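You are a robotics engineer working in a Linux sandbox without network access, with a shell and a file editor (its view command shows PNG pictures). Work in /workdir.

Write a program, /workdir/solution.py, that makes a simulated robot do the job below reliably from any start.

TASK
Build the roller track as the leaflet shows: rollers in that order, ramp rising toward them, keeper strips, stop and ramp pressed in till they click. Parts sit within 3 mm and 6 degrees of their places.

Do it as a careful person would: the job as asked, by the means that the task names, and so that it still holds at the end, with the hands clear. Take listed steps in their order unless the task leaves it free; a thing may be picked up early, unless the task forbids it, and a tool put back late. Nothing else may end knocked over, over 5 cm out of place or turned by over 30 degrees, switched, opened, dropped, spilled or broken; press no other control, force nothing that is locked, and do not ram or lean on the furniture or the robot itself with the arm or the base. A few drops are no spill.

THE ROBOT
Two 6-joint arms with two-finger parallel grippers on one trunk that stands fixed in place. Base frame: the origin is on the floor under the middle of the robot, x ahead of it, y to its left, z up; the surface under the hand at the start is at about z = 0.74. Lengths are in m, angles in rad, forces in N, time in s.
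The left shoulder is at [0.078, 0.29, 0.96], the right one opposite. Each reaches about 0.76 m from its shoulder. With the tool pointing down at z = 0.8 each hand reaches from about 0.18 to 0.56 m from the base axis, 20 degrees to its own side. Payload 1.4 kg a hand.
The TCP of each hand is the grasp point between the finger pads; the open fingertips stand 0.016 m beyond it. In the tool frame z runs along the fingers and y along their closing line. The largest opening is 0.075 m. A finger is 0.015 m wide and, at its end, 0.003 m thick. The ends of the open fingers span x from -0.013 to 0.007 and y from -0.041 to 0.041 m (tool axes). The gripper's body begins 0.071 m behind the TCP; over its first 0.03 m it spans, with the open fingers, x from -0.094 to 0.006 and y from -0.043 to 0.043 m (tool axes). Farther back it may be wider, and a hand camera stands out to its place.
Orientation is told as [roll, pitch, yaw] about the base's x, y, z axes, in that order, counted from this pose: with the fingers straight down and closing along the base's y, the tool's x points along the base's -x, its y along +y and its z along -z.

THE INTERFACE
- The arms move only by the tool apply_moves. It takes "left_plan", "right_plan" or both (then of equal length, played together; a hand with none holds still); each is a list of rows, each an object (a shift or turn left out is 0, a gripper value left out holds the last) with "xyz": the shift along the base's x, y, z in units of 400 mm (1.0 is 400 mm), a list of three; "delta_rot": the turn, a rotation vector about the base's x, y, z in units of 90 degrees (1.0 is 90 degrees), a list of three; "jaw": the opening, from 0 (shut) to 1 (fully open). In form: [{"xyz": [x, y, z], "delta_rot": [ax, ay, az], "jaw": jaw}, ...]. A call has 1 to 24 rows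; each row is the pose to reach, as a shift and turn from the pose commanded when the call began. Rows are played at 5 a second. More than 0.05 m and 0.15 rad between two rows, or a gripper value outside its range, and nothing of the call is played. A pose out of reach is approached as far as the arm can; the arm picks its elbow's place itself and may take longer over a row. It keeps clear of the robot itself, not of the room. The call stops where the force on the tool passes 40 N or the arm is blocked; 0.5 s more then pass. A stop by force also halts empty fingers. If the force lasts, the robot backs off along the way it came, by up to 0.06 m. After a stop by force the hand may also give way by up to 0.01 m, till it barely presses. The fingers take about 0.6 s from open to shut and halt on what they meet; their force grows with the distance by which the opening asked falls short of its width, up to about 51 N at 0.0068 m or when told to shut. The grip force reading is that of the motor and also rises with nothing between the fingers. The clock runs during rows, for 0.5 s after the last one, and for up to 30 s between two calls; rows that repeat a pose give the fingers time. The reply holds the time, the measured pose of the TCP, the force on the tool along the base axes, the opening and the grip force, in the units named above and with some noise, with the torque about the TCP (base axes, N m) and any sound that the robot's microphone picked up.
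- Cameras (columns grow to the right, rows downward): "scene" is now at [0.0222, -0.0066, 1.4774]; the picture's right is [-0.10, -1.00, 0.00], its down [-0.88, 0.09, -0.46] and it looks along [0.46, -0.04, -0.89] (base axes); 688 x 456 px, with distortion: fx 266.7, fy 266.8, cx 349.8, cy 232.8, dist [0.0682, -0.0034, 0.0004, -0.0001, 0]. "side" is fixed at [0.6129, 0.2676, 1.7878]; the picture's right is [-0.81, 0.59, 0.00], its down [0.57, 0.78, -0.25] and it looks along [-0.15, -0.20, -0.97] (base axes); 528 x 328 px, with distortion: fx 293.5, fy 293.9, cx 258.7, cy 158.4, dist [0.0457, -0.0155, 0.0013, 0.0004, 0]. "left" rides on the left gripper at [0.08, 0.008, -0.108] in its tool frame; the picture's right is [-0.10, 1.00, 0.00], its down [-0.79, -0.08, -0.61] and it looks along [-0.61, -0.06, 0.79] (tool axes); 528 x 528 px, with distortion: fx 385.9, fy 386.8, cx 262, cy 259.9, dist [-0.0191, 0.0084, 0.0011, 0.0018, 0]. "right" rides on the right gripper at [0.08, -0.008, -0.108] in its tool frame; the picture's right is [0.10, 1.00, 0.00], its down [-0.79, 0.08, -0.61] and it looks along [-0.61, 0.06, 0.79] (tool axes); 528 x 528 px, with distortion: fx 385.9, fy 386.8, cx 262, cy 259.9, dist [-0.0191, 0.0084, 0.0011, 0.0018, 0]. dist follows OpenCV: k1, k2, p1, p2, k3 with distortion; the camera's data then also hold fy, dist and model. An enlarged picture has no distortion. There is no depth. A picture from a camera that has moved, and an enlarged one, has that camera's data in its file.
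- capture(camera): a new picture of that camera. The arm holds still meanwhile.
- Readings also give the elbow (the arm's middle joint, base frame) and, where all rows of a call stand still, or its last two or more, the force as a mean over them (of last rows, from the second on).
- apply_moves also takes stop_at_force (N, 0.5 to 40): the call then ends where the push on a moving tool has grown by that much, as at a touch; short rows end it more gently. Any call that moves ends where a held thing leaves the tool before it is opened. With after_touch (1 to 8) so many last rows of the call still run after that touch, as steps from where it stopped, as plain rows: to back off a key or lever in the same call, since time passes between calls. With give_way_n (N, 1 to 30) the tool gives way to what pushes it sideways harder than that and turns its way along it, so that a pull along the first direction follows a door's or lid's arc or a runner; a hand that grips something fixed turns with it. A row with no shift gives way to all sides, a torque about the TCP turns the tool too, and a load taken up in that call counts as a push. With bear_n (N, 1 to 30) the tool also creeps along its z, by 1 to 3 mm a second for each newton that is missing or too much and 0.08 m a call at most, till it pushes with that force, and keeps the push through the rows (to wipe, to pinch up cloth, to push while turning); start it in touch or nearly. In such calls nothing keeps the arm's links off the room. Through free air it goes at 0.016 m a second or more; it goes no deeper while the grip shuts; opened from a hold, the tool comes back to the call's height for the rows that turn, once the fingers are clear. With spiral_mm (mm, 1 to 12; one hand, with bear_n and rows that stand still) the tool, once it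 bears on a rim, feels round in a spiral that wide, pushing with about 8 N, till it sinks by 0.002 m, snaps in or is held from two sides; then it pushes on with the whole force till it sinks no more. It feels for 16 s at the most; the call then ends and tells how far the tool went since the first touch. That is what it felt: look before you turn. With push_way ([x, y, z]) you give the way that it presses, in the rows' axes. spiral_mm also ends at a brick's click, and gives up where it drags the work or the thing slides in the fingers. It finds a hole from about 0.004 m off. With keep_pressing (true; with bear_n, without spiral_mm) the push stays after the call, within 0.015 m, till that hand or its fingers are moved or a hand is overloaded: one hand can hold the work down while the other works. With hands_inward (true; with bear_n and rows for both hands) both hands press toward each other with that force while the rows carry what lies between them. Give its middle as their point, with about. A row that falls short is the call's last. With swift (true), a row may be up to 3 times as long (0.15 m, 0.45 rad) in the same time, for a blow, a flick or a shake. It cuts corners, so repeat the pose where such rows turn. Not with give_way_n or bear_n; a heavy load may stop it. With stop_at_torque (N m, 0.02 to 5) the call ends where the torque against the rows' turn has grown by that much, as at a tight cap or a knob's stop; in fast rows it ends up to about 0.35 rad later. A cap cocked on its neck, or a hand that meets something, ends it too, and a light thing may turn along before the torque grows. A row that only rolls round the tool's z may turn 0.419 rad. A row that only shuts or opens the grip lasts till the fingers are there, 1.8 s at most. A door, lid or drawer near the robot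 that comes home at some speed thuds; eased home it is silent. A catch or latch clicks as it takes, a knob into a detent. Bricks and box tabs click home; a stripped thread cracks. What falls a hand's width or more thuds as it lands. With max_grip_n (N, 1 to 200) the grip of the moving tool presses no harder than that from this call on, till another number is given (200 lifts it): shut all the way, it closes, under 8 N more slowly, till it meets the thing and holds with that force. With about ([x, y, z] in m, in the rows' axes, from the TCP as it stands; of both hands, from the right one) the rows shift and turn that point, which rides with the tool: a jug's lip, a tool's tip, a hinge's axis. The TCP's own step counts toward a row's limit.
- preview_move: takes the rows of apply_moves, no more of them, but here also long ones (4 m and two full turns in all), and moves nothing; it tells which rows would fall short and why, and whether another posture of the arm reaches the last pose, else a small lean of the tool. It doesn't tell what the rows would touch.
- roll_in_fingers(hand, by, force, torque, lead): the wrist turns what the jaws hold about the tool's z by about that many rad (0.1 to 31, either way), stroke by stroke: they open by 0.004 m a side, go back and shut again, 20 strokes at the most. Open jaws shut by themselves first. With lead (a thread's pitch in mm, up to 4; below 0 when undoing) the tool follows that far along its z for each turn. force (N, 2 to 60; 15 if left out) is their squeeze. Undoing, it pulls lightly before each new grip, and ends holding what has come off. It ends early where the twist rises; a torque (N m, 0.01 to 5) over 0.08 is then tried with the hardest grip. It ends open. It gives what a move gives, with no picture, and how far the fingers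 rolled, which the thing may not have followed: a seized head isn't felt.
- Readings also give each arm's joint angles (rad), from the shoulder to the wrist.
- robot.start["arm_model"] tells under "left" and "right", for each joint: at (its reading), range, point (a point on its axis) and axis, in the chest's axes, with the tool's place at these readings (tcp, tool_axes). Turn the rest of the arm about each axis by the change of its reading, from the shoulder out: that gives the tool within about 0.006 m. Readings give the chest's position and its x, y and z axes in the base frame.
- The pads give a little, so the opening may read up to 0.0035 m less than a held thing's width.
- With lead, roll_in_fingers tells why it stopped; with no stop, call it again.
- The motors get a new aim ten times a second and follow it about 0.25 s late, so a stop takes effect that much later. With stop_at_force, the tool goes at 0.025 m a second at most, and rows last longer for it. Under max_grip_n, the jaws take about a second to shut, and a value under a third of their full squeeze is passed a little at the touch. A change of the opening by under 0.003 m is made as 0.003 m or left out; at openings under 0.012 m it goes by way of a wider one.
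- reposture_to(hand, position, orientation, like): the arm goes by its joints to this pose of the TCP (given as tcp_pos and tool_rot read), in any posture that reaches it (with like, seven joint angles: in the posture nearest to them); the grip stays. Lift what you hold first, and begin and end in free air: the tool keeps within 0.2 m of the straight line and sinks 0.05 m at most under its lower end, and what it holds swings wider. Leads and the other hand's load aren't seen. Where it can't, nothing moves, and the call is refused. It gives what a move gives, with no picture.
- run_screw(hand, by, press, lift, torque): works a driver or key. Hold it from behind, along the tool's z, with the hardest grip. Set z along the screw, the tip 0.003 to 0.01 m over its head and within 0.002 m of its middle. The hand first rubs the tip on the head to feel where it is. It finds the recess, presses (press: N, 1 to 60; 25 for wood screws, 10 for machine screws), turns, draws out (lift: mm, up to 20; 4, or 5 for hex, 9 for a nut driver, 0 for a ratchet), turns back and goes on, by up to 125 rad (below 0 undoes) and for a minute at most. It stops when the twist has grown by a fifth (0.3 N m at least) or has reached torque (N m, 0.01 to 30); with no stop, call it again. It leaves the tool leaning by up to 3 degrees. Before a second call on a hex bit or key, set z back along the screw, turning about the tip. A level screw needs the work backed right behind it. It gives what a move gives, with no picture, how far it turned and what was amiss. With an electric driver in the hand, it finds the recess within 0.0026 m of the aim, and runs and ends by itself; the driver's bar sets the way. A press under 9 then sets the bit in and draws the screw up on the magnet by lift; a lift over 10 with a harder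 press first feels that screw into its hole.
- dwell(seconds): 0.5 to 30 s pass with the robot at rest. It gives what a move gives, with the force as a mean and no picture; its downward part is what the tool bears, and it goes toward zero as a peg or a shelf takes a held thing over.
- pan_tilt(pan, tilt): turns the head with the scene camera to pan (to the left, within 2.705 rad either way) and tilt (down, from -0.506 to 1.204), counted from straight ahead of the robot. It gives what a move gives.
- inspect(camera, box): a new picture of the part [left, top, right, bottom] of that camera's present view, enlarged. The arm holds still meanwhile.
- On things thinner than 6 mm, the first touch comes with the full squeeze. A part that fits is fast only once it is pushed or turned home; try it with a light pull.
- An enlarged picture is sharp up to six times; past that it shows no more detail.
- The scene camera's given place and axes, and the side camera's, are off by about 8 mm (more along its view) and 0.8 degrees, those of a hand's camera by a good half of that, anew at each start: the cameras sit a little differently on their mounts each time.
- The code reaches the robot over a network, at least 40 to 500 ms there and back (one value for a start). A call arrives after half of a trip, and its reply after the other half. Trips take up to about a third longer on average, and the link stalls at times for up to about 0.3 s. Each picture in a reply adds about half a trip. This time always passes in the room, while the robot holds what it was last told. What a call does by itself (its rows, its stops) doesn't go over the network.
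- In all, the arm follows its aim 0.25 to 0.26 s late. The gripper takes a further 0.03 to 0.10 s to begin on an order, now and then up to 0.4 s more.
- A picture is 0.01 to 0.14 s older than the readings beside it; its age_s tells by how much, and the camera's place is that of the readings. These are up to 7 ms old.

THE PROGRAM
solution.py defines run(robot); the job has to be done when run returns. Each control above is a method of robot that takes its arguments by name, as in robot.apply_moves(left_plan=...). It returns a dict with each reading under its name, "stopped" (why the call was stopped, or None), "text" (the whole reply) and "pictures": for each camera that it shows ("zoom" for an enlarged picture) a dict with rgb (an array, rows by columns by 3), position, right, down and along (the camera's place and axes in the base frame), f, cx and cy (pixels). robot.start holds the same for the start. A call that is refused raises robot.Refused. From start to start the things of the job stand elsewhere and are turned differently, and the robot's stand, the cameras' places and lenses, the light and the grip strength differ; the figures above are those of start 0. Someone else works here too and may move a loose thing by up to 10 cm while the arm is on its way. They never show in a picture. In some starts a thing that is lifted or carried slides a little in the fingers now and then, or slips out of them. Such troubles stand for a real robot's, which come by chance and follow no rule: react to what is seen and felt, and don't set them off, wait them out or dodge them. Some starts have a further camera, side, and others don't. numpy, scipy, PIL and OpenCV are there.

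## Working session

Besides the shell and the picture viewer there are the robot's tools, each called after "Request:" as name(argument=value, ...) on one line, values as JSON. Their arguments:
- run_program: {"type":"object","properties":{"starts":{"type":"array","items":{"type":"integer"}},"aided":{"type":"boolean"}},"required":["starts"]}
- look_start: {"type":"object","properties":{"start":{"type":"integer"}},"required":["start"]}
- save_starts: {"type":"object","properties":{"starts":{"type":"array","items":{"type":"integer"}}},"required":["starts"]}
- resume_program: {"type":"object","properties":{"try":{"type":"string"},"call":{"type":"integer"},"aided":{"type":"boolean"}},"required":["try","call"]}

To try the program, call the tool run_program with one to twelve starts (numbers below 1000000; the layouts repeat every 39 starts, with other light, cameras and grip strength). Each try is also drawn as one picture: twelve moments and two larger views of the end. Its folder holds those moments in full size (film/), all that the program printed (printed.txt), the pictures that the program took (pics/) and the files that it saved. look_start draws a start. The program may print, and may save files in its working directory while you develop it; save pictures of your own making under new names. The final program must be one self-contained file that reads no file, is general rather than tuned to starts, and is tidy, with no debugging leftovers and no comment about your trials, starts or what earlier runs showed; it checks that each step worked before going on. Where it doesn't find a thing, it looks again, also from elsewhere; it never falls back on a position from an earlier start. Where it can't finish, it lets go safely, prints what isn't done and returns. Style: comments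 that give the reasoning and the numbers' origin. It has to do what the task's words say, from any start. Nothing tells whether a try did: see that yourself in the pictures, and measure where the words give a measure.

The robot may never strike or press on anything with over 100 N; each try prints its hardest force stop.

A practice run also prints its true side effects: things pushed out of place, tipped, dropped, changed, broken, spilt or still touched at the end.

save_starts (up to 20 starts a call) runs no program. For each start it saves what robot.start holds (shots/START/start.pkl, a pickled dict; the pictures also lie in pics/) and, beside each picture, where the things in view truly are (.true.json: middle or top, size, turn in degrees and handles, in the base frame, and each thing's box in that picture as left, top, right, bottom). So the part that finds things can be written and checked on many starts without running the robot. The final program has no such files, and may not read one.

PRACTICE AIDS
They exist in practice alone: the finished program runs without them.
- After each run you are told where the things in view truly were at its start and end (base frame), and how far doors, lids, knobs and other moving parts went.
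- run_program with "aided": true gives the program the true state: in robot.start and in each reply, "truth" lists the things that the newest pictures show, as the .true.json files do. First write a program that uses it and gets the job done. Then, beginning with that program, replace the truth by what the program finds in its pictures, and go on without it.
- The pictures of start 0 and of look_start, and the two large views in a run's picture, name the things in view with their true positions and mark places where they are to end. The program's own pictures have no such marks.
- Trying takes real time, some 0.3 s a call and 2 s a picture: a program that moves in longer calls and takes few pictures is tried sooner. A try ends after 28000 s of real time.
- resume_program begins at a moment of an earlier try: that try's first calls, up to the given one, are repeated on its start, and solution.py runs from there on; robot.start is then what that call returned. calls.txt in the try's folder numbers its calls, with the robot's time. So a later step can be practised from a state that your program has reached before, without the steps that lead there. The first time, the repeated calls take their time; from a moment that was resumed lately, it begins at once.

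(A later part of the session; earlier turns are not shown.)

```bash
cd /workdir; mkdir -p dev; cat > dev/summ.py <<'E'
import json,pickle,glob
for s in range(39):
    th={}
    st=pickle.load(open(f'shots/{s}/start.pkl','rb'))
    allt=[]
    for f in glob.glob(f'shots/{s}/pics/*.true.json'):
        for t in json.load(open(f))['things']:
            k=(t['name'],tuple(t['centre']))
            if k not in th: th[k]=t
    print('== start',s,list(st['pictures']),st['left_tcp_pos'],st['right_tcp_pos'],st['head pan, tilt'], st['chest position'])
    rol=[]
    for k,t in sorted(th.items()):
        if 'roller' in t['name']: rol.append(t)
        else: print('   ',t['name'],t['centre'],t['size'],t['yaw'],t['tilt'],t['foot_top_z'])
    print('   ',[(t['name'][0],t['centre'][:2]) for t in rol], set((t['yaw'],t['centre'][2]) for t in rol))
E
python3 dev/summ.py
```

```text
== start 0 ['scene', 'right', 'left', 'side'] [0.3037, 0.1422, 0.9591] [0.3203, -0.0948, 0.959] [-0.096, 1.091] [-0.0002, 0.0001, 0.9601]
    carton stop [0.251, -0.124, 0.751] [0.023, 0.05, 0.07] -154.0 92 [0.739, 0.764]
    entry ramp [0.257, 0.185, 0.755] [0.029, 0.043, 0.041] -75.0 90 [0.74, 0.769]
    keeper strip [0.486, 0.136, 0.763] [0.202, 0.013, 0.038] 73.0 0 [0.744, 0.782]
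    keeper strip [0.49, -0.135, 0.763] [0.202, 0.013, 0.038] -90.0 0 [0.744, 0.782]
    keeper strip [0.603, -0.068, 0.745] [0.202, 0.013, 0.038] 101.0 82 [0.736, 0.754]
    keeper strip [0.635, 0.174, 0.745] [0.202, 0.013, 0.038] 91.0 82 [0.736, 0.754]
    track channel [0.367, 0.03, 0.756] [0.48, 0.068, 0.032] -92.0 0 [0.74, 0.772]
    [('b', [0.372, -0.335]), ('b', [0.503, -0.335]), ('e', [0.371, 0.335]), ('p', [0.305, -0.335]), ('p', [0.306, 0.335]), ('p', [0.437, -0.335]), ('p', [0.437, 0.335]), ('p', [0.504, 0.335])] {(0.0, 0.763)}
== start 1 ['scene', 'right', 'left', 'side'] [0.313, 0.1127, 0.9592] [0.2409, -0.4864, 1.0033] [-0.225, 1.021] [0.0, 0.0, 0.9602]
    carton stop [0.326, -0.267, 0.751] [0.023, 0.05, 0.07] -178.0 92 [0.739, 0.764]
    entry ramp [0.337, -0.135, 0.755] [0.029, 0.043, 0.041] -79.0 90 [0.74, 0.769]
    keeper strip [0.578, -0.129, 0.763] [0.202, 0.013, 0.038] -85.0 0 [0.744, 0.782]
    keeper strip [0.591, 0.085, 0.763] [0.202, 0.013, 0.038] -90.0 0 [0.744, 0.782]
    keeper strip [0.649, -0.282, 0.747] [0.202, 0.013, 0.038] -163.0 74 [0.736, 0.759]
    keeper strip [0.689, 0.038, 0.748] [0.202, 0.013, 0.038] -119.0 82 [0.736, 0.759]
    track channel [0.456, -0.059, 0.756] [0.48, 0.068, 0.032] -94.0 0 [0.74, 0.772]
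    [('b', [0.472, -0.385]), ('b', [0.603, -0.385]), ('e', [0.471, 0.285]), ('p', [0.405, -0.385]), ('p', [0.406, 0.285]), ('p', [0.537, -0.385]), ('p', [0.537, 0.285]), ('p', [0.604, 0.285])] {(0.0, 0.763)}
== start 2 ['scene', 'right', 'left', 'side'] [0.3135, 0.1114, 0.9599] [0.2914, -0.1617, 1.0255] [-0.024, 1.091] [-0.0001, 0.0, 0.9601]
    carton stop [0.263, -0.352, 0.751] [0.023, 0.05, 0.07] -8.0 92 [0.739, 0.764]
    entry ramp [0.303, -0.123, 0.755] [0.029, 0.043, 0.041] -114.0 90 [0.74, 0.769]
    keeper strip [0.308, 0.144, 0.745] [0.202, 0.013, 0.038] 69.0 82 [0.736, 0.754]
    keeper strip [0.541, 0.085, 0.763] [0.202, 0.013, 0.038] -90.0 0 [0.744, 0.782]
    keeper strip [0.588, -0.185, 0.763] [0.202, 0.013, 0.038] -90.0 0 [0.744, 0.782]
    keeper strip [0.658, -0.252, 0.745] [0.202, 0.013, 0.038] 93.0 82 [0.736, 0.754]
    track channel [0.454, -0.091, 0.756] [0.48, 0.068, 0.032] -84.0 0 [0.74, 0.772]
    [('b', [0.422, -0.385]), ('b', [0.553, -0.385]), ('e', [0.421, 0.285]), ('p', [0.355, -0.385]), ('p', [0.356, 0.285]), ('p', [0.487, -0.385]), ('p', [0.487, 0.285]), ('p', [0.554, 0.285])] {(0.0, 0.763)}
== start 3 ['scene', 'right', 'left', 'side'] [0.3125, 0.1177, 1.0008] [0.322, -0.0922, 0.9596] [0.063, 1.098] [-0.0002, -0.0001, 0.96]
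    carton stop [0.344, 0.026, 0.751] [0.023, 0.05, 0.07] -147.0 92 [0.739, 0.764]
    entry ramp [0.648, 0.13, 0.755] [0.029, 0.043, 0.041] -35.0 90 [0.74, 0.769]
    keeper strip [0.289, 0.083, 0.745] [0.202, 0.013, 0.038] -174.0 82 [0.736, 0.754]
    keeper strip [0.54, -0.085, 0.763] [0.202, 0.013, 0.038] -90.0 0 [0.744, 0.782]
    keeper strip [0.62, 0.368, 0.745] [0.202, 0.013, 0.038] 106.0 82 [0.736, 0.754]
    keeper strip [0.655, -0.111, 0.745] [0.202, 0.013, 0.038] -74.0 82 [0.736, 0.754]
    track channel [0.456, 0.031, 0.756] [0.48, 0.068, 0.032] -95.0 0 [0.74, 0.772]
    [('b', [0.422, -0.285]), ('b', [0.553, -0.285]), ('e', [0.421, 0.385]), ('p', [0.355, -0.285]), ('p', [0.356, 0.385]), ('p', [0.487, -0.285]), ('p', [0.487, 0.385]), ('p', [0.554, 0.385])] {(0.0, 0.763)}
== start 4 ['scene', 'right', 'left', 'side'] [0.3036, 0.14, 0.9836] [0.3231, -0.0869, 0.959] [0.01, 1.073] [-0.0001, -0.0, 0.9601]
    carton stop [0.294, -0.056, 0.751] [0.023, 0.05, 0.07] -32.0 92 [0.739, 0.764]
    entry ramp [0.296, 0.022, 0.755] [0.029, 0.043, 0.041] -32.0 90 [0.74, 0.769]
    keeper strip [0.301, 0.18, 0.745] [0.202, 0.013, 0.038] 104.0 82 [0.736, 0.754]
    keeper strip [0.54, -0.085, 0.763] [0.202, 0.013, 0.038] -90.0 0 [0.744, 0.782]
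    keeper strip [0.577, -0.126, 0.763] [0.202, 0.013, 0.038] -96.0 0 [0.744, 0.782]
    keeper strip [0.666, 0.117, 0.745] [0.202, 0.013, 0.038] 105.0 82 [0.736, 0.754]
    track channel [0.426, 0.01, 0.756] [0.48, 0.068, 0.032] -94.0 0 [0.74, 0.772]
    [('b', [0.422, -0.285]), ('b', [0.553, -0.285]), ('e', [0.421, 0.385]), ('p', [0.355, -0.285]), ('p', [0.356, 0.385]), ('p', [0.487, -0.285]), ('p', [0.487, 0.385]), ('p', [0.554, 0.385])] {(0.0, 0.763)}
== start 5 ['scene', 'right', 'left', 'side'] [0.2711, 0.0437, 0.9599] [0.3135, -0.2385, 1.0299] [0.009, 1.089] [-0.0002, -0.0, 0.96]
    carton stop [0.27, -0.251, 0.751] [0.023, 0.05, 0.07] -63.0 92 [0.739, 0.764]
    entry ramp [0.266, 0.182, 0.755] [0.029, 0.043, 0.041] 180.0 90 [0.74, 0.769]
    keeper strip [0.284, -0.026, 0.745] [0.202, 0.013, 0.038] -79.0 82 [0.736, 0.754]
    keeper strip [0.49, -0.185, 0.763] [0.202, 0.013, 0.038] -90.0 0 [0.744, 0.782]
    keeper strip [0.568, 0.13, 0.748] [0.202, 0.013, 0.038] -116.0 79 [0.736, 0.761]
    keeper strip [0.579, -0.183, 0.747] [0.202, 0.013, 0.038] 85.0 90 [0.74, 0.753]
    track channel [0.4, -0.044, 0.756] [0.48, 0.068, 0.032] -97.0 0 [0.74, 0.772]
    [('b', [0.372, -0.385]), ('b', [0.503, -0.385]), ('e', [0.371, 0.285]), ('p', [0.305, -0.385]), ('p', [0.306, 0.285]), ('p', [0.437, -0.385]), ('p', [0.437, 0.285]), ('p', [0.504, 0.285])] {(0.0, 0.763)}
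== start 6 ['scene', 'right', 'left', 'side'] [0.3565, 0.1708, 0.9588] [0.2628, -0.07, 0.979] [0.122, 0.929] [0.0, 0.0001, 0.96]
    carton stop [0.334, 0.043, 0.751] [0.023, 0.05, 0.07] -49.0 92 [0.739, 0.764]
    entry ramp [0.673, 0.207, 0.755] [0.029, 0.043, 0.041] 151.0 90 [0.74, 0.769]
    keeper strip [0.541, 0.186, 0.763] [0.202, 0.013, 0.038] -90.0 0 [0.744, 0.782]
    keeper strip [0.589, 0.185, 0.763] [0.202, 0.013, 0.038] -90.0 0 [0.744, 0.782]
    keeper strip [0.614, 0.02, 0.745] [0.202, 0.013, 0.038] 152.0 82 [0.736, 0.754]
    keeper strip [0.628, -0.242, 0.747] [0.202, 0.013, 0.038] 95.0 90 [0.74, 0.753]
    track channel [0.445, 0.05, 0.756] [0.48, 0.068, 0.032] -90.0 0 [0.74, 0.772]
    [('b', [0.422, -0.285]), ('b', [0.553, -0.285]), ('e', [0.421, 0.385]), ('p', [0.355, -0.285]), ('p', [0.356, 0.385]), ('p', [0.487, -0.285]), ('p', [0.487, 0.385]), ('p', [0.554, 0.385])] {(0.0, 0.763)}
== start 7 ['scene', 'right', 'left', 'side'] [0.3734, 0.1961, 0.9596] [0.3188, -0.0989, 0.9588] [0.14, 1.025] [-0.0, 0.0001, 0.9601]
    carton stop [0.504, -0.376, 0.751] [0.023, 0.05, 0.07] 29.0 92 [0.739, 0.764]
    entry ramp [0.386, 0.257, 0.755] [0.029, 0.043, 0.041] 57.0 90 [0.74, 0.769]
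    keeper strip [0.639, -0.085, 0.763] [0.202, 0.013, 0.038] -90.0 0 [0.744, 0.782]
    keeper strip [0.639, 0.185, 0.763] [0.202, 0.013, 0.038] -90.0 0 [0.744, 0.782]
    keeper strip [0.695, -0.297, 0.745] [0.202, 0.013, 0.038] 77.0 82 [0.736, 0.754]
    keeper strip [0.71, 0.081, 0.745] [0.202, 0.013, 0.038] -103.0 82 [0.736, 0.754]
    track channel [0.5, 0.077, 0.756] [0.48, 0.068, 0.032] -91.0 0 [0.74, 0.772]
    [('b', [0.472, -0.285]), ('b', [0.603, -0.285]), ('e', [0.471, 0.385]), ('p', [0.405, -0.285]), ('p', [0.406, 0.385]), ('p', [0.537, -0.285]), ('p', [0.537, 0.385]), ('p', [0.604, 0.385])] {(0.0, 0.763)}
== start 8 ['scene', 'right', 'left', 'side'] [0.2997, 0.2524, 0.959] [0.265, -0.06, 0.9592] [0.077, 1.129] [-0.0002, -0.0, 0.96]
    carton stop [0.241, -0.066, 0.751] [0.023, 0.05, 0.07] 119.0 92 [0.739, 0.764]
    entry ramp [0.23, 0.184, 0.755] [0.029, 0.043, 0.041] -61.0 90 [0.74, 0.769]
    keeper strip [0.208, -0.263, 0.747] [0.202, 0.013, 0.038] -93.0 90 [0.74, 0.753]
    keeper strip [0.428, 0.221, 0.763] [0.202, 0.013, 0.038] 107.0 0 [0.744, 0.782]
    keeper strip [0.489, 0.185, 0.763] [0.202, 0.013, 0.038] -90.0 0 [0.744, 0.782]
    keeper strip [0.565, 0.168, 0.745] [0.202, 0.013, 0.038] -93.0 82 [0.736, 0.754]
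    leaflet [0.724, 0.284, 0.873] [0.42, 0.193, 0.265] -93.0 0 [0.74, 1.005]
    track channel [0.345, 0.05, 0.756] [0.48, 0.068, 0.032] -90.0 0 [0.74, 0.772]
    [('b', [0.322, -0.285]), ('b', [0.453, -0.285]), ('e', [0.321, 0.385]), ('p', [0.255, -0.285]), ('p', [0.256, 0.385]), ('p', [0.387, -0.285]), ('p', [0.387, 0.385]), ('p', [0.454, 0.385])] {(0.0, 0.763)}
== start 9 ['scene', 'right', 'left', 'side'] [0.304, 0.3857, 0.9585] [0.2623, -0.2943, 1.0233] [-0.14, 1.033] [-0.0001, 0.0001, 0.9599]
    carton stop [0.307, -0.472, 0.751] [0.023, 0.05, 0.07] -54.0 92 [0.739, 0.764]
    entry ramp [0.442, 0.277, 0.755] [0.029, 0.043, 0.041] 114.0 90 [0.74, 0.769]
    keeper strip [0.375, -0.093, 0.745] [0.202, 0.013, 0.038] -125.0 82 [0.736, 0.754]
    keeper strip [0.524, 0.122, 0.745] [0.202, 0.013, 0.038] -4.0 82 [0.736, 0.754]
    keeper strip [0.591, -0.285, 0.763] [0.202, 0.013, 0.038] -90.0 0 [0.744, 0.782]
    keeper strip [0.714, -0.377, 0.745] [0.202, 0.013, 0.038] -81.0 82 [0.736, 0.754]
    track channel [0.502, -0.183, 0.756] [0.48, 0.068, 0.032] 92.0 0 [0.74, 0.772]
    [('b', [0.472, -0.485]), ('b', [0.603, -0.485]), ('e', [0.471, 0.185]), ('p', [0.405, -0.485]), ('p', [0.406, 0.185]), ('p', [0.537, -0.485]), ('p', [0.537, 0.185]), ('p', [0.604, 0.185])] {(0.0, 0.763)}
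== start 10 ['scene', 'right', 'left', 'side'] [0.3497, 0.1875, 0.9595] [0.3016, -0.1434, 0.9589] [0.084, 1.072] [0.0001, 0.0, 0.96]
    carton stop [0.294, -0.179, 0.751] [0.023, 0.05, 0.07] 140.0 92 [0.739, 0.764]
    entry ramp [0.36, -0.091, 0.755] [0.029, 0.043, 0.041] 99.0 90 [0.74, 0.769]
    keeper strip [0.54, -0.135, 0.763] [0.202, 0.013, 0.038] -90.0 0 [0.744, 0.782]
    keeper strip [0.541, 0.135, 0.763] [0.202, 0.013, 0.038] -90.0 0 [0.744, 0.782]
    keeper strip [0.632, 0.135, 0.747] [0.202, 0.013, 0.038] -101.0 82 [0.736, 0.759]
    keeper strip [0.646, -0.178, 0.745] [0.202, 0.013, 0.038] 89.0 82 [0.736, 0.754]
    track channel [0.472, 0.02, 0.756] [0.48, 0.068, 0.032] -87.0 0 [0.74, 0.772]
    [('b', [0.422, -0.335]), ('b', [0.553, -0.335]), ('e', [0.421, 0.335]), ('p', [0.355, -0.335]), ('p', [0.356, 0.335]), ('p', [0.487, -0.335]), ('p', [0.487, 0.335]), ('p', [0.554, 0.335])] {(0.0, 0.763)}
== start 11 ['scene', 'right', 'left', 'side'] [0.2894, 0.4193, 0.9948] [0.3096, -0.2435, 0.9587] [0.154, 1.047] [-0.0, 0.0, 0.9598]
    carton stop [0.265, -0.212, 0.751] [0.023, 0.05, 0.07] -62.0 92 [0.739, 0.764]
    entry ramp [0.261, 0.022, 0.755] [0.029, 0.043, 0.041] -74.0 90 [0.74, 0.769]
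    keeper strip [0.453, -0.147, 0.747] [0.202, 0.013, 0.038] -95.0 90 [0.74, 0.753]
    keeper strip [0.491, 0.085, 0.763] [0.202, 0.013, 0.038] -90.0 0 [0.744, 0.782]
    keeper strip [0.556, -0.36, 0.747] [0.202, 0.013, 0.038] 94.0 90 [0.74, 0.753]
    keeper strip [0.621, 0.191, 0.745] [0.202, 0.013, 0.038] 111.0 82 [0.736, 0.754]
    track channel [0.397, -0.083, 0.756] [0.48, 0.068, 0.032] -94.0 0 [0.74, 0.772]
    [('b', [0.372, -0.385]), ('b', [0.503, -0.385]), ('e', [0.371, 0.285]), ('p', [0.305, -0.385]), ('p', [0.306, 0.285]), ('p', [0.437, -0.385]), ('p', [0.437, 0.285]), ('p', [0.504, 0.285])] {(0.0, 0.763)}
== start 12 ['scene', 'right', 'left', 'side'] [0.2927, 0.1593, 0.9971] [0.3125, -0.1156, 0.9604] [0.124, 1.03] [0.0, -0.0001, 0.96]
    carton stop [0.698, -0.011, 0.751] [0.023, 0.05, 0.07] 25.0 92 [0.739, 0.764]
    entry ramp [0.373, 0.074, 0.755] [0.029, 0.043, 0.041] 50.0 90 [0.74, 0.769]
    keeper strip [0.358, -0.089, 0.745] [0.202, 0.013, 0.038] -79.0 82 [0.736, 0.754]
    keeper strip [0.591, 0.185, 0.763] [0.202, 0.013, 0.038] -90.0 0 [0.744, 0.782]
    keeper strip [0.593, -0.052, 0.764] [0.202, 0.013, 0.038] -84.0 0 [0.745, 0.782]
    keeper strip [0.639, 0.185, 0.763] [0.202, 0.013, 0.038] -90.0 0 [0.744, 0.782]
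    track channel [0.503, 0.041, 0.756] [0.48, 0.068, 0.032] 87.0 0 [0.74, 0.772]
    [('b', [0.472, -0.285]), ('b', [0.603, -0.285]), ('e', [0.471, 0.385]), ('p', [0.405, -0.285]), ('p', [0.406, 0.385]), ('p', [0.537, -0.285]), ('p', [0.537, 0.385]), ('p', [0.604, 0.385])] {(0.0, 0.763)}
== start 13 ['scene', 'right', 'left', 'side'] [0.2639, 0.0729, 1.0087] [0.3264, -0.2225, 0.9906] [-0.248, 1.096] [0.0, -0.0, 0.96]
    carton stop [0.614, -0.115, 0.751] [0.023, 0.05, 0.07] 172.0 92 [0.739, 0.764]
    entry ramp [0.258, 0.141, 0.755] [0.029, 0.043, 0.041] -129.0 90 [0.74, 0.769]
    keeper strip [0.49, -0.235, 0.763] [0.202, 0.013, 0.038] -90.0 0 [0.744, 0.782]
    keeper strip [0.523, -0.26, 0.763] [0.202, 0.013, 0.038] -90.0 0 [0.744, 0.782]
    keeper strip [0.539, 0.035, 0.763] [0.202, 0.013, 0.038] -90.0 0 [0.744, 0.782]
    keeper strip [0.636, 0.085, 0.745] [0.202, 0.013, 0.038] -85.0 82 [0.736, 0.754]
    track channel [0.375, -0.097, 0.756] [0.48, 0.068, 0.032] 88.0 0 [0.74, 0.772]
    [('b', [0.372, -0.435]), ('b', [0.503, -0.435]), ('e', [0.371, 0.235]), ('p', [0.305, -0.435]), ('p', [0.306, 0.235]), ('p', [0.437, -0.435]), ('p', [0.437, 0.235]), ('p', [0.504, 0.235])] {(0.0, 0.763)}
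== start 14 ['scene', 'right', 'left', 'side'] [0.3061, 0.1316, 0.9588] [0.2911, -0.1633, 1.0126] [0.068, 1.047] [0.0001, -0.0, 0.9603]
    carton stop [0.307, -0.006, 0.751] [0.023, 0.05, 0.07] 37.0 92 [0.739, 0.764]
    entry ramp [0.634, 0.359, 0.755] [0.029, 0.043, 0.041] 178.0 90 [0.74, 0.769]
    keeper strip [0.54, -0.135, 0.763] [0.202, 0.013, 0.038] -90.0 0 [0.744, 0.782]
    keeper strip [0.588, -0.135, 0.763] [0.202, 0.013, 0.038] -90.0 0 [0.744, 0.782]
    keeper strip [0.589, 0.135, 0.763] [0.202, 0.013, 0.038] -90.0 0 [0.744, 0.782]
    keeper strip [0.643, 0.075, 0.745] [0.202, 0.013, 0.038] 89.0 82 [0.736, 0.754]
    track channel [0.463, -0.031, 0.756] [0.48, 0.068, 0.032] -94.0 0 [0.74, 0.772]
    [('b', [0.422, -0.335]), ('b', [0.553, -0.335]), ('e', [0.421, 0.335]), ('p', [0.355, -0.335]), ('p', [0.356, 0.335]), ('p', [0.487, -0.335]), ('p', [0.487, 0.335]), ('p', [0.554, 0.335])] {(0.0, 0.763)}
== start 15 ['scene', 'right', 'left', 'side'] [0.2638, 0.0732, 0.9972] [0.3698, -0.2075, 0.9588] [-0.106, 1.061] [-0.0, -0.0001, 0.96]
    carton stop [0.284, -0.122, 0.751] [0.023, 0.05, 0.07] -138.0 92 [0.739, 0.764]
    entry ramp [0.379, 0.324, 0.755] [0.029, 0.043, 0.041] 53.0 90 [0.74, 0.769]
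    keeper strip [0.49, -0.235, 0.763] [0.202, 0.013, 0.038] -90.0 0 [0.744, 0.782]
    keeper strip [0.556, 0.007, 0.749] [0.202, 0.013, 0.038] 165.0 83 [0.736, 0.762]
    keeper strip [0.583, -0.239, 0.747] [0.202, 0.013, 0.038] 76.0 90 [0.74, 0.753]
    keeper strip [0.583, 0.267, 0.745] [0.202, 0.013, 0.038] 81.0 82 [0.736, 0.754]
    track channel [0.392, -0.148, 0.756] [0.48, 0.068, 0.032] -91.0 0 [0.74, 0.772]
    track layout card [0.778, -0.363, 0.873] [0.42, 0.193, 0.265] -95.0 0 [0.74, 1.005]
    [('b', [0.372, -0.435]), ('b', [0.503, -0.435]), ('e', [0.371, 0.235]), ('p', [0.305, -0.435]), ('p', [0.306, 0.235]), ('p', [0.437, -0.435]), ('p', [0.437, 0.235]), ('p', [0.504, 0.235])] {(0.0, 0.763)}
< truncated lines 147-210 >
..., [0.504, 0.285])] {(0.0, 0.763)}
== start 23 ['scene', 'right', 'left', 'side'] [0.3033, 0.1398, 1.01] [0.3122, -0.1104, 0.9586] [0.143, 1.056] [-0.0, -0.0, 0.96]
    carton stop [0.345, -0.164, 0.751] [0.023, 0.05, 0.07] -156.0 92 [0.739, 0.764]
    entry ramp [0.366, -0.07, 0.755] [0.029, 0.043, 0.041] -108.0 90 [0.74, 0.769]
    keeper strip [0.331, 0.301, 0.745] [0.202, 0.013, 0.038] -82.0 82 [0.736, 0.754]
    keeper strip [0.583, -0.174, 0.763] [0.202, 0.013, 0.038] -110.0 0 [0.744, 0.782]
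    keeper strip [0.68, -0.074, 0.746] [0.202, 0.013, 0.038] -80.0 77 [0.736, 0.757]
    keeper strip [0.685, 0.212, 0.747] [0.202, 0.013, 0.038] 76.0 90 [0.74, 0.753]
    track channel [0.464, 0.021, 0.756] [0.48, 0.068, 0.032] -93.0 0 [0.74, 0.772]
    [('b', [0.472, -0.335]), ('b', [0.603, -0.335]), ('e', [0.471, 0.335]), ('p', [0.405, -0.335]), ('p', [0.406, 0.335]), ('p', [0.537, -0.335]), ('p', [0.537, 0.335]), ('p', [0.604, 0.335])] {(0.0, 0.763)}
== start 24 ['scene', 'right', 'left', 'side'] [0.2911, 0.1634, 1.015] [0.3068, -0.1278, 0.9894] [0.157, 1.049] [-0.0002, -0.0001, 0.9601]
    carton stop [0.536, -0.197, 0.751] [0.023, 0.05, 0.07] -14.0 92 [0.739, 0.764]
    entry ramp [0.358, 0.144, 0.755] [0.029, 0.043, 0.041] 141.0 90 [0.74, 0.769]
    keeper strip [0.298, 0.128, 0.745] [0.202, 0.013, 0.038] -90.0 82 [0.736, 0.754]
    keeper strip [0.588, -0.085, 0.763] [0.202, 0.013, 0.038] -90.0 0 [0.744, 0.782]
    keeper strip [0.639, 0.256, 0.747] [0.202, 0.013, 0.038] -109.0 82 [0.736, 0.759]
    keeper strip [0.669, -0.021, 0.745] [0.202, 0.013, 0.038] 91.0 82 [0.736, 0.754]
    track channel [0.445, 0.05, 0.756] [0.48, 0.068, 0.032] -90.0 0 [0.74, 0.772]
    [('b', [0.422, -0.285]), ('b', [0.553, -0.285]), ('e', [0.421, 0.385]), ('p', [0.355, -0.285]), ('p', [0.356, 0.385]), ('p', [0.487, -0.285]), ('p', [0.487, 0.385]), ('p', [0.554, 0.385])] {(0.0, 0.763)}
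== start 25 ['scene', 'right', 'left', 'side'] [0.2937, 0.158, 1.0006] [0.3119, -0.1166, 0.9591] [-0.017, 1.1] [0.0001, -0.0001, 0.96]
    carton stop [0.253, -0.225, 0.751] [0.023, 0.05, 0.07] 21.0 92 [0.739, 0.764]
    entry ramp [0.218, 0.134, 0.755] [0.029, 0.043, 0.041] -153.0 90 [0.74, 0.769]
    keeper strip [0.277, 0.094, 0.745] [0.202, 0.013, 0.038] 83.0 82 [0.736, 0.754]
    keeper strip [0.458, -0.147, 0.747] [0.202, 0.013, 0.038] -89.0 90 [0.74, 0.753]
    keeper strip [0.586, -0.169, 0.747] [0.202, 0.013, 0.038] 100.0 90 [0.74, 0.753]
    keeper strip [0.62, 0.094, 0.745] [0.202, 0.013, 0.038] 100.0 82 [0.736, 0.754]
    track channel [0.376, 0.018, 0.756] [0.48, 0.068, 0.032] -88.0 0 [0.74, 0.772]
    [('b', [0.372, -0.335]), ('b', [0.503, -0.335]), ('e', [0.371, 0.335]), ('p', [0.305, -0.335]), ('p', [0.306, 0.335]), ('p', [0.437, -0.335]), ('p', [0.437, 0.335]), ('p', [0.504, 0.335])] {(0.0, 0.763)}
== start 26 ['scene', 'right', 'left', 'side'] [0.3281, 0.2212, 0.9958] [0.3202, -0.0968, 0.9591] [0.276, 1.08] [-0.0001, 0.0002, 0.9598]
    carton stop [0.296, -0.197, 0.751] [0.023, 0.05, 0.07] 159.0 92 [0.739, 0.764]
    entry ramp [0.288, 0.485, 0.755] [0.029, 0.043, 0.041] 59.0 90 [0.74, 0.769]
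    keeper strip [0.307, 0.029, 0.745] [0.202, 0.013, 0.038] -67.0 82 [0.736, 0.754]
    keeper strip [0.323, 0.328, 0.745] [0.202, 0.013, 0.038] 0.0 82 [0.736, 0.754]
    keeper strip [0.582, -0.034, 0.748] [0.202, 0.013, 0.038] -128.0 80 [0.736, 0.76]
    keeper strip [0.607, 0.283, 0.745] [0.202, 0.013, 0.038] 83.0 82 [0.736, 0.754]
    track channel [0.413, 0.009, 0.756] [0.48, 0.068, 0.032] -90.0 0 [0.74, 0.772]
    [('b', [0.372, -0.285]), ('b', [0.503, -0.285]), ('e', [0.371, 0.385]), ('p', [0.305, -0.285]), ('p', [0.306, 0.385]), ('p', [0.437, -0.285]), ('p', [0.437, 0.385]), ('p', [0.504, 0.385])] {(0.0, 0.763)}
== start 27 ['scene', 'right', 'left', 'side'] [0.3193, 0.1006, 0.9601] [0.3182, -0.1027, 0.9589] [0.089, 1.08] [0.0001, 0.0, 0.9599]
    carton stop [0.286, -0.048, 0.751] [0.023, 0.05, 0.07] -154.0 92 [0.739, 0.764]
    entry ramp [0.249, 0.235, 0.755] [0.029, 0.043, 0.041] 65.0 90 [0.74, 0.769]
    keeper strip [0.461, -0.187, 0.747] [0.202, 0.013, 0.038] 88.0 74 [0.736, 0.759]
    keeper strip [0.491, 0.135, 0.763] [0.202, 0.013, 0.038] -90.0 0 [0.744, 0.782]
    keeper strip [0.538, -0.135, 0.763] [0.202, 0.013, 0.038] -90.0 0 [0.744, 0.782]
    keeper strip [0.575, 0.11, 0.747] [0.202, 0.013, 0.038] 79.0 90 [0.74, 0.753]
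    track channel [0.395, 0.0, 0.756] [0.48, 0.068, 0.032] -90.0 0 [0.74, 0.772]
    [('b', [0.372, -0.335]), ('b', [0.503, -0.335]), ('e', [0.371, 0.335]), ('p', [0.305, -0.335]), ('p', [0.306, 0.335]), ('p', [0.437, -0.335]), ('p', [0.437, 0.335]), ('p', [0.504, 0.335])] {(0.0, 0.763)}
== start 28 ['scene', 'right', 'left', 'side'] [0.3161, 0.2362, 1.0268] [0.3219, -0.083, 0.9584] [-0.127, 1.11] [0.0001, 0.0, 0.96]
    carton stop [0.337, -0.432, 0.751] [0.023, 0.05, 0.07] -83.0 92 [0.739, 0.764]
    entry ramp [0.251, 0.223, 0.755] [0.029, 0.043, 0.041] 97.0 90 [0.74, 0.769]
    keeper strip [0.283, -0.002, 0.745] [0.202, 0.013, 0.038] 91.0 82 [0.736, 0.754]
    keeper strip [0.514, -0.044, 0.756] [0.202, 0.013, 0.038] -121.0 73 [0.736, 0.776]
    keeper strip [0.539, 0.185, 0.763] [0.202, 0.013, 0.038] -90.0 0 [0.744, 0.782]
    keeper strip [0.597, 0.338, 0.745] [0.202, 0.013, 0.038] 98.0 82 [0.736, 0.754]
    track channel [0.395, 0.05, 0.756] [0.48, 0.068, 0.032] -90.0 0 [0.74, 0.772]
    [('b', [0.372, -0.285]), ('b', [0.503, -0.285]), ('e', [0.371, 0.385]), ('p', [0.305, -0.285]), ('p', [0.306, 0.385]), ('p', [0.437, -0.285]), ('p', [0.437, 0.385]), ('p', [0.504, 0.385])] {(0.0, 0.763)}
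== start 29 ['scene', 'right', 'left', 'side'] [0.3198, 0.0927, 0.9611] [0.2277, -0.5044, 0.9836] [0.003, 0.937] [-0.0, 0.0, 0.96]
    carton stop [0.33, -0.292, 0.751] [0.023, 0.05, 0.07] 177.0 92 [0.739, 0.764]
    entry ramp [0.598, -0.097, 0.755] [0.029, 0.043, 0.041] -176.0 90 [0.74, 0.769]
    keeper strip [0.309, 0.126, 0.745] [0.202, 0.013, 0.038] -100.0 82 [0.736, 0.754]
    keeper strip [0.539, 0.183, 0.747] [0.202, 0.013, 0.038] -176.0 74 [0.736, 0.759]
    keeper strip [0.59, -0.235, 0.763] [0.202, 0.013, 0.038] -90.0 0 [0.744, 0.782]
    keeper strip [0.638, -0.235, 0.763] [0.202, 0.013, 0.038] -90.0 0 [0.744, 0.782]
    track channel [0.492, -0.151, 0.756] [0.48, 0.068, 0.032] -83.0 0 [0.74, 0.772]
    [('b', [0.472, -0.435]), ('b', [0.603, -0.435]), ('e', [0.471, 0.235]), ('p', [0.405, -0.435]), ('p', [0.406, 0.235]), ('p', [0.537, -0.435]), ('p', [0.537, 0.235]), ('p', [0.604, 0.235])] {(0.0, 0.763)}
== start 30 ['scene', 'right', 'left', 'side'] [0.3084, 0.1254, 1.0065] [0.3648, -0.2517, 0.9586] [-0.073, 1.054] [-0.0002, 0.0002, 0.9599]
    carton stop [0.653, -0.225, 0.751] [0.023, 0.05, 0.07] 169.0 92 [0.739, 0.764]
    entry ramp [0.305, 0.031, 0.755] [0.029, 0.043, 0.041] 72.0 90 [0.74, 0.769]
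    keeper strip [0.541, 0.135, 0.763] [0.202, 0.013, 0.038] -90.0 0 [0.744, 0.782]
    keeper strip [0.548, -0.101, 0.763] [0.202, 0.013, 0.038] -110.0 0 [0.744, 0.782]
    keeper strip [0.565, -0.447, 0.745] [0.202, 0.013, 0.038] 156.0 82 [0.736, 0.754]
    keeper strip [0.678, -0.05, 0.745] [0.202, 0.013, 0.038] -93.0 82 [0.736, 0.754]
    track channel [0.433, -0.003, 0.756] [0.48, 0.068, 0.032] -92.0 0 [0.74, 0.772]
    [('b', [0.422, -0.335]), ('b', [0.553, -0.335]), ('e', [0.421, 0.335]), ('p', [0.355, -0.335]), ('p', [0.356, 0.335]), ('p', [0.487, -0.335]), ('p', [0.487, 0.335]), ('p', [0.554, 0.335])] {(0.0, 0.763)}
== start 31 ['scene', 'right', 'left', 'side'] [0.2732, 0.0275, 0.9603] [0.3345, -0.2784, 0.9589] [-0.251, 1.077] [0.0, 0.0, 0.9603]
    carton stop [0.619, -0.113, 0.751] [0.023, 0.05, 0.07] -28.0 92 [0.739, 0.764]
    entry ramp [0.249, 0.008, 0.755] [0.029, 0.043, 0.041] 132.0 90 [0.74, 0.769]
    keeper strip [0.279, -0.262, 0.745] [0.202, 0.013, 0.038] -69.0 82 [0.736, 0.754]
    keeper strip [0.461, -0.111, 0.759] [0.202, 0.013, 0.038] -87.0 0 [0.74, 0.778]
    keeper strip [0.525, 0.073, 0.763] [0.202, 0.013, 0.038] -89.0 0 [0.744, 0.782]
    keeper strip [0.575, -0.339, 0.747] [0.202, 0.013, 0.038] 93.0 90 [0.74, 0.753]
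    track channel [0.395, -0.122, 0.756] [0.48, 0.068, 0.032] -89.0 0 [0.74, 0.772]
    [('b', [0.372, -0.435]), ('b', [0.503, -0.435]), ('e', [0.371, 0.235]), ('p', [0.305, -0.435]), ('p', [0.306, 0.235]), ('p', [0.437, -0.435]), ('p', [0.437, 0.235]), ('p', [0.504, 0.235])] {(0.0, 0.763)}
== start 32 ['scene', 'right', 'left', 'side'] [0.2886, 0.4236, 0.9583] [0.291, -0.1637, 0.9885] [-0.216, 0.911] [0.0, 0.0001, 0.96]
    carton stop [0.346, 0.012, 0.751] [0.023, 0.05, 0.07] 20.0 92 [0.739, 0.764]
    entry ramp [0.35, 0.326, 0.755] [0.029, 0.043, 0.041] 159.0 90 [0.74, 0.769]
    keeper strip [0.557, -0.012, 0.747] [0.202, 0.013, 0.038] -88.0 90 [0.74, 0.753]
    keeper strip [0.628, -0.26, 0.763] [0.202, 0.013, 0.038] 69.0 0 [0.744, 0.782]
    keeper strip [0.709, 0.12, 0.745] [0.202, 0.013, 0.038] -98.0 82 [0.736, 0.754]
    keeper strip [0.717, -0.225, 0.745] [0.202, 0.013, 0.038] 79.0 82 [0.736, 0.754]
    track channel [0.465, -0.082, 0.756] [0.48, 0.068, 0.032] -95.0 0 [0.74, 0.772]
    [('b', [0.472, -0.435]), ('b', [0.603, -0.435]), ('e', [0.471, 0.235]), ('p', [0.405, -0.435]), ('p', [0.406, 0.235]), ('p', [0.537, -0.435]), ('p', [0.537, 0.235]), ('p', [0.604, 0.235])] {(0.0, 0.763)}
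== start 33 ['scene', 'right', 'left', 'side'] [0.3102, 0.1214, 0.9596] [0.3568, -0.1693, 0.9588] [-0.031, 1.082] [0.0, -0.0001, 0.9603]
    carton stop [0.367, -0.491, 0.751] [0.023, 0.05, 0.07] -165.0 92 [0.739, 0.764]
    entry ramp [0.24, 0.37, 0.755] [0.029, 0.043, 0.041] 158.0 90 [0.74, 0.769]
    keeper strip [0.239, -0.105, 0.745] [0.202, 0.013, 0.038] -94.0 82 [0.736, 0.754]
    keeper strip [0.46, 0.034, 0.747] [0.202, 0.013, 0.038] -94.0 90 [0.74, 0.753]
    keeper strip [0.536, -0.207, 0.749] [0.202, 0.013, 0.038] -9.0 82 [0.74, 0.758]
    keeper strip [0.643, 0.081, 0.745] [0.202, 0.013, 0.038] -89.0 82 [0.736, 0.754]
    track channel [0.372, -0.066, 0.756] [0.48, 0.068, 0.032] -91.0 0 [0.74, 0.772]
    [('b', [0.372, -0.385]), ('b', [0.503, -0.385]), ('e', [0.371, 0.285]), ('p', [0.305, -0.385]), ('p', [0.306, 0.285]), ('p', [0.437, -0.385]), ('p', [0.437, 0.285]), ('p', [0.504, 0.285])] {(0.0, 0.763)}
== start 34 ['scene', 'right', 'left', 'side'] [0.326, 0.0796, 0.9593] [0.2215, -0.4987, 1.0233] [-0.157, 1.059] [-0.0001, -0.0, 0.9598]
    carton stop [0.396, -0.259, 0.751] [0.023, 0.05, 0.07] 12.0 92 [0.739, 0.764]
    entry ramp [0.396, -0.093, 0.755] [0.029, 0.043, 0.041] 162.0 90 [0.74, 0.769]
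    keeper strip [0.375, 0.083, 0.745] [0.202, 0.013, 0.038] -37.0 82 [0.736, 0.754]
    keeper strip [0.503, -0.518, 0.745] [0.202, 0.013, 0.038] -150.0 82 [0.736, 0.754]
    keeper strip [0.691, 0.073, 0.745] [0.202, 0.013, 0.038] 86.0 82 [0.736, 0.754]
    keeper strip [0.719, -0.215, 0.745] [0.202, 0.013, 0.038] -82.0 82 [0.736, 0.754]
    track channel [0.516, -0.056, 0.756] [0.48, 0.068, 0.032] -89.0 0 [0.74, 0.772]
    [('b', [0.472, -0.385]), ('b', [0.603, -0.385]), ('e', [0.471, 0.285]), ('p', [0.405, -0.385]), ('p', [0.406, 0.285]), ('p', [0.537, -0.385]), ('p', [0.537, 0.285]), ('p', [0.604, 0.285])] {(0.0, 0.763)}
== start 35 ['scene', 'right', 'left', 'side'] [0.2969, 0.4007, 0.956] [0.3123, -0.2413, 0.9586] [-0.384, 1.164] [-0.0, 0.0, 0.9601]
    carton stop [0.629, -0.149, 0.751] [0.023, 0.05, 0.07] -179.0 92 [0.739, 0.764]
    entry ramp [0.298, 0.062, 0.755] [0.029, 0.043, 0.041] 25.0 90 [0.74, 0.769]
    keeper strip [0.303, -0.141, 0.745] [0.202, 0.013, 0.038] 98.0 82 [0.736, 0.754]
    keeper strip [0.541, -0.015, 0.763] [0.202, 0.013, 0.038] -90.0 0 [0.744, 0.782]
    keeper strip [0.629, -0.333, 0.747] [0.202, 0.013, 0.038] 94.0 90 [0.74, 0.753]
    keeper strip [0.667, 0.1, 0.745] [0.202, 0.013, 0.038] -93.0 82 [0.736, 0.754]
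    track channel [0.438, -0.11, 0.756] [0.48, 0.068, 0.032] -98.0 0 [0.74, 0.772]
    [('b', [0.422, -0.485]), ('b', [0.553, -0.485]), ('e', [0.421, 0.185]), ('p', [0.355, -0.485]), ('p', [0.356, 0.185]), ('p', [0.487, -0.485]), ('p', [0.487, 0.185]), ('p', [0.554, 0.185])] {(0.0, 0.763)}
== start 36 ['scene', 'right', 'left', 'side'] [0.296, 0.4074, 0.9847] [0.3198, -0.2309, 0.9589] [-0.23, 1.122] [0.0001, 0.0, 0.9601]
    carton stop [0.374, -0.575, 0.751] [0.023, 0.05, 0.07] 59.0 92 [0.739, 0.764]
    entry ramp [0.421, 0.308, 0.755] [0.029, 0.043, 0.041] 36.0 90 [0.74, 0.769]
    keeper strip [0.366, -0.28, 0.745] [0.202, 0.013, 0.038] 72.0 82 [0.736, 0.754]
    keeper strip [0.488, 0.126, 0.745] [0.202, 0.013, 0.038] 180.0 82 [0.736, 0.754]
    keeper strip [0.649, -0.002, 0.749] [0.202, 0.013, 0.038] -173.0 82 [0.74, 0.758]
    keeper strip [0.735, -0.189, 0.745] [0.202, 0.013, 0.038] -86.0 82 [0.736, 0.754]
    track channel [0.494, -0.15, 0.756] [0.48, 0.068, 0.032] -90.0 0 [0.74, 0.772]
    [('b', [0.472, -0.485]), ('b', [0.603, -0.485]), ('e', [0.471, 0.185]), ('p', [0.405, -0.485]), ('p', [0.406, 0.185]), ('p', [0.537, -0.485]), ('p', [0.537, 0.185]), ('p', [0.604, 0.185])] {(0.0, 0.763)}
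== start 37 ['scene', 'right', 'left', 'side'] [0.3086, 0.1183, 0.9588] [0.3529, -0.1761, 0.9588] [-0.009, 1.129] [0.0, 0.0001, 0.9599]
    carton stop [0.4, -0.43, 0.751] [0.023, 0.05, 0.07] 146.0 92 [0.739, 0.764]
    entry ramp [0.278, 0.249, 0.755] [0.029, 0.043, 0.041] 51.0 90 [0.74, 0.769]
    keeper strip [0.253, 0.084, 0.745] [0.202, 0.013, 0.038] -111.0 82 [0.736, 0.754]
    keeper strip [0.404, -0.286, 0.747] [0.202, 0.013, 0.038] 0.0 74 [0.736, 0.759]
    keeper strip [0.488, -0.135, 0.763] [0.202, 0.013, 0.038] -90.0 0 [0.744, 0.782]
    keeper strip [0.532, 0.276, 0.747] [0.202, 0.013, 0.038] 85.0 90 [0.74, 0.753]
    track channel [0.365, 0.041, 0.756] [0.48, 0.068, 0.032] -91.0 0 [0.74, 0.772]
    track layout card [0.765, -0.227, 0.873] [0.42, 0.193, 0.265] -90.0 0 [0.74, 1.005]
    [('b', [0.322, -0.335]), ('b', [0.453, -0.335]), ('e', [0.321, 0.335]), ('p', [0.255, -0.335]), ('p', [0.256, 0.335]), ('p', [0.387, -0.335]), ('p', [0.387, 0.335]), ('p', [0.454, 0.335])] {(0.0, 0.763)}
== start 38 ['scene', 'right', 'left', 'side'] [0.2914, 0.4156, 0.9578] [0.3015, -0.2536, 0.9597] [-0.405, 1.068] [0.0, 0.0001, 0.96]
    carton stop [0.666, -0.169, 0.751] [0.023, 0.05, 0.07] -176.0 92 [0.739, 0.764]
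    entry ramp [0.659, -0.012, 0.755] [0.029, 0.043, 0.041] 119.0 90 [0.74, 0.769]
    keeper strip [0.463, 0.267, 0.745] [0.202, 0.013, 0.038] 172.0 82 [0.736, 0.754]
    keeper strip [0.588, -0.285, 0.763] [0.202, 0.013, 0.038] -90.0 0 [0.744, 0.782]
    keeper strip [0.619, 0.101, 0.745] [0.202, 0.013, 0.038] -9.0 82 [0.736, 0.754]
    keeper strip [0.646, -0.393, 0.745] [0.202, 0.013, 0.038] 88.0 82 [0.736, 0.754]
    track channel [0.401, -0.156, 0.756] [0.48, 0.068, 0.032] -99.0 0 [0.74, 0.772]
    [('b', [0.422, -0.485]), ('b', [0.553, -0.485]), ('e', [0.421, 0.185]), ('p', [0.355, -0.485]), ('p', [0.356, 0.185]), ('p', [0.487, -0.485]), ('p', [0.487, 0.185]), ('p', [0.554, 0.185])] {(0.0, 0.763)}
```

```bash
cd /workdir; cat > solution.py <<'E'
import numpy as np
def run(robot):
    n=6
    L=[{"xyz":[0,0.25/0.4*(i+1)/n,0.05/0.4*(i+1)/n]} for i in range(n)]
    R=[{"xyz":[0,-0.28/0.4*(i+1)/n,0.05/0.4*(i+1)/n]} for i in range(n)]
    r=robot.apply_moves(left_plan=L,right_plan=R)
    print(r['text']); print(list(r['pictures']))
    r=robot.pan_tilt(pan=0,tilt=0.9)
    print(r['text']); print(list(r['pictures']))
    r=robot.capture(camera='scene')
    print(r['text'])
    for b in ([170,90,330,230],[330,90,500,230],[240,270,340,330],[330,270,430,330],[260,230,340,290]):
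        r=robot.inspect(camera='scene',box=b)
        print(r['text']); print({a:(b if a!='rgb' else b.shape) for a,b in r['pictures']['zoom'].items()})
E
```

```text
(no output)
```

Request:
run_program(starts=[0], aided=true)

```text
start 0: the program ran to its end; ended at 7 s after 8 calls; force stops 0; side effects: none; picture: runs/003_start0/film.png
truly, at the start (base frame, m): track channel middle [0.367, 0.03, 0.756], turned -92.0 degrees; plain roller middle [0.306, 0.335, 0.763], turned 0.0 degrees; brake roller middle [0.372, -0.335, 0.763], turned 0.0 degrees; plain roller middle [0.437, 0.335, 0.763], turned 0.0 degrees; plain roller middle [0.504, 0.335, 0.763], turned 0.0 degrees; brake roller middle [0.503, -0.335, 0.763], turned 0.0 degrees; plain roller middle [0.437, -0.335, 0.763], turned 0.0 degrees; plain roller middle [0.305, -0.335, 0.763], turned 0.0 degrees; entry roller middle [0.371, 0.335, 0.763], turned 0.0 degrees; keeper strip middle [0.635, 0.174, 0.745], turned 91.0 degrees; keeper strip middle [0.486, 0.136, 0.763], turned 73.0 degrees; keeper strip middle [0.49, -0.135, 0.763], turned -90.0 degrees; keeper strip middle [0.603, -0.068, 0.745], turned 101.0 degrees; carton stop middle [0.251, -0.124, 0.751], turned -154.0 degrees; entry ramp middle [0.257, 0.185, 0.755], turned -75.0 degrees
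truly, at the end (base frame, m): track channel middle [0.367, 0.03, 0.756], turned -92.0 degrees; plain roller middle [0.306, 0.335, 0.763], turned 0.0 degrees; brake roller middle [0.372, -0.335, 0.763], turned 0.0 degrees; plain roller middle [0.437, 0.335, 0.763], turned 0.0 degrees; plain roller middle [0.504, 0.335, 0.763], turned 0.0 degrees; brake roller middle [0.503, -0.335, 0.763], turned 0.0 degrees; plain roller middle [0.437, -0.335, 0.763], turned 0.0 degrees; plain roller middle [0.305, -0.335, 0.763], turned 0.0 degrees; entry roller middle [0.371, 0.335, 0.763], turned 0.0 degrees; keeper strip middle [0.635, 0.174, 0.745], turned 91.0 degrees; keeper strip middle [0.486, 0.136, 0.763], turned 73.0 degrees; keeper strip middle [0.49, -0.135, 0.763], turned -90.0 degrees; keeper strip middle [0.603, -0.068, 0.745], turned 101.0 degrees; carton stop middle [0.251, -0.124, 0.751], turned -154.0 degrees; entry ramp middle [0.257, 0.185, 0.755], turned -75.0 degrees
.0, 0.0], [0.0, 0.0, 1.0]]
head pan, tilt: [-0.096, 1.091]
[]
time_s: 3.5
left_tcp_pos: [0.3033, 0.3929, 1.0081]
left_tool_rot: [0.01, -0.014, -0.001]
left_ft_force: [-0.5, -0.7, -0.3]
left_torque: [0.02, -0.04, 0.0]
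left_finger_gap: 0.0749
left_finger_force: 0.1
left_joint angles: [-0.311, 0.103, 0.0, 1.602, 1.419, 1.576, -0.311]
left_elbow: [0.105, 0.3138, 1.223]
right_tcp_pos: [0.3209, -0.3758, 1.0103]
right_tool_rot: [-0.016, -0.01, -0.002]
right_ft_force: [-2.0, 1.0, 0.0]
right_torque: [-0.06, -0.08, -0.05]
right_finger_gap: 0.0749
right_finger_force: 0.0
right_joint angles: [-0.237, 0.154, 0.0, 1.539, 1.435, 1.583, -0.236]
right_elbow: [0.119, -0.314, 1.2211]
chest position: [-0.0002, 0.0001, 0.9601]
chest axes: [[1.0, 0.0, 0.0], [0.0, 1.0, 0.0], [0.0, 0.0, 1.0]]
head pan, tilt: [-0.002, 0.899]
[]
taken
3.29 times; it has an f, cx and cy of its own
{'position': array([ 3.6100e-02, -1.0000e-04,  1.4919e+00]), 'right': array([-9.e-04, -1.e+00,  0.e+00]), 'down': array([-7.827e-01,  7.000e-04, -6.224e-01]), 'along': array([ 6.224e-01, -5.000e-04, -7.827e-01]), 'f': 878.0, 'cx': 663.5, 'cy': 461.3, 'age_s': 0.079, 'rgb': (452, 688, 3)}
3.29 times; it has an f, cx and cy of its own
{'position': array([ 3.6100e-02, -1.0000e-04,  1.4919e+00]), 'right': array([-9.e-04, -1.e+00,  0.e+00]), 'down': array([-7.827e-01,  7.000e-04, -6.224e-01]), 'along': array([ 6.224e-01, -5.000e-04, -7.827e-01]), 'f': 878.0, 'cx': 134.2, 'cy': 461.3, 'age_s': 0.091, 'rgb': (452, 688, 3)}
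6.97 times; it has an f, cx and cy of its own
{'position': array([ 3.6100e-02, -1.0000e-04,  1.4919e+00]), 'right': array([-9.e-04, -1.e+00,  0.e+00]), 'down': array([-7.827e-01,  7.000e-04, -6.224e-01]), 'along': array([ 6.224e-01, -5.000e-04, -7.827e-01]), 'f': 1859.1, 'cx': 755.6, 'cy': -237.4, 'age_s': 0.106, 'rgb': (452, 688, 3)}
6.93 times; it has an f, cx and cy of its own
{'position': array([ 3.6100e-02, -1.0000e-04,  1.4919e+00]), 'right': array([-9.e-04, -1.e+00,  0.e+00]), 'down': array([-7.827e-01,  7.000e-04, -6.224e-01]), 'along': array([ 6.224e-01, -5.000e-04, -7.827e-01]), 'f': 1847.2, 'cx': 136.6, 'cy': -235.0, 'age_s': 0.091, 'rgb': (452, 688, 3)}
7.57 times; it has an f, cx and cy of its own
{'position': array([ 3.6100e-02, -1.0000e-04,  1.4919e+00]), 'right': array([-9.e-04, -1.e+00,  0.e+00]), 'down': array([-7.827e-01,  7.000e-04, -6.224e-01]), 'along': array([ 6.224e-01, -5.000e-04, -7.827e-01]), 'f': 2018.1, 'cx': 718.2, 'cy': 20.8, 'age_s': 0.102, 'rgb': (452, 688, 3)}
```

```bash
cd /workdir; ls -R runs/003_start0; cat runs/003_start0/calls.txt; head -30 runs/003_start0/printed.txt
```

```text
runs/003_start0:
calls.txt
film
film.png
pics
printed.txt
solution.py

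runs/003_start0/film:
00_0s.png
01_0s.png
02_0s.png
03_4s.png
04_4s.png
05_4s.png
06_4s.png
07_4s.png
08_4s.png
09_7s.png
10_7s.png
11_7s.png

runs/003_start0/pics:
000_left.json
000_left.png
000_right.json
000_right.png
000_scene.json
000_scene.png
000_side.json
000_side.png
003_scene.json
003_scene.png
004_zoom.json
004_zoom.png
005_zoom.json
005_zoom.png
006_zoom.json
006_zoom.png
007_zoom.json
007_zoom.png
008_zoom.json
008_zoom.png
1 1.9 s apply_moves
2 3.5 s pan_tilt
3 3.9 s capture
4 4.5 s inspect
5 5.2 s inspect
6 5.7 s inspect
7 6.4 s inspect
8 7.0 s inspect
time_s: 1.9
left_tcp_pos: [0.3032, 0.3928, 1.008]
left_tool_rot: [0.009, -0.014, -0.001]
left_ft_force: [-2.0, -2.0, -1.2]
left_torque: [0.06, -0.03, 0.05]
left_finger_gap: 0.0749
left_finger_force: 0.0
left_joint angles: [-0.311, 0.103, 0.0, 1.604, 1.419, 1.576, -0.312]
left_elbow: [0.105, 0.3138, 1.223]
right_tcp_pos: [0.3208, -0.3755, 1.0102]
right_tool_rot: [-0.016, -0.01, 0.0]
right_ft_force: [-2.2, 1.4, -1.9]
right_torque: [-0.05, -0.02, -0.06]
right_finger_gap: 0.0749
right_finger_force: 0.0
right_joint angles: [-0.236, 0.154, 0.0, 1.539, 1.436, 1.583, -0.236]
right_elbow: [0.119, -0.314, 1.2211]
left joints allow a turn about the tool's z of: [1.745, -2.443]
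right joints allow a turn about the tool's z of: [2.443, -1.92]
chest position: [-0.0002, 0.0001, 0.9601]
chest axes: [[1.0, 0.0, 0.0], [0.0, 1.0, 0.0], [0.0, 0.0, 1.0]]
head pan, tilt: [-0.096, 1.091]
[]
time_s: 3.5
left_tcp_pos: [0.3033, 0.3929, 1.0081]
left_tool_rot: [0.01, -0.014, -0.001]
left_ft_force: [-0.5, -0.7, -0.3]
left_torque: [0.02, -0.04, 0.0]
left_finger_gap: 0.0749
left_finger_force: 0.1
```

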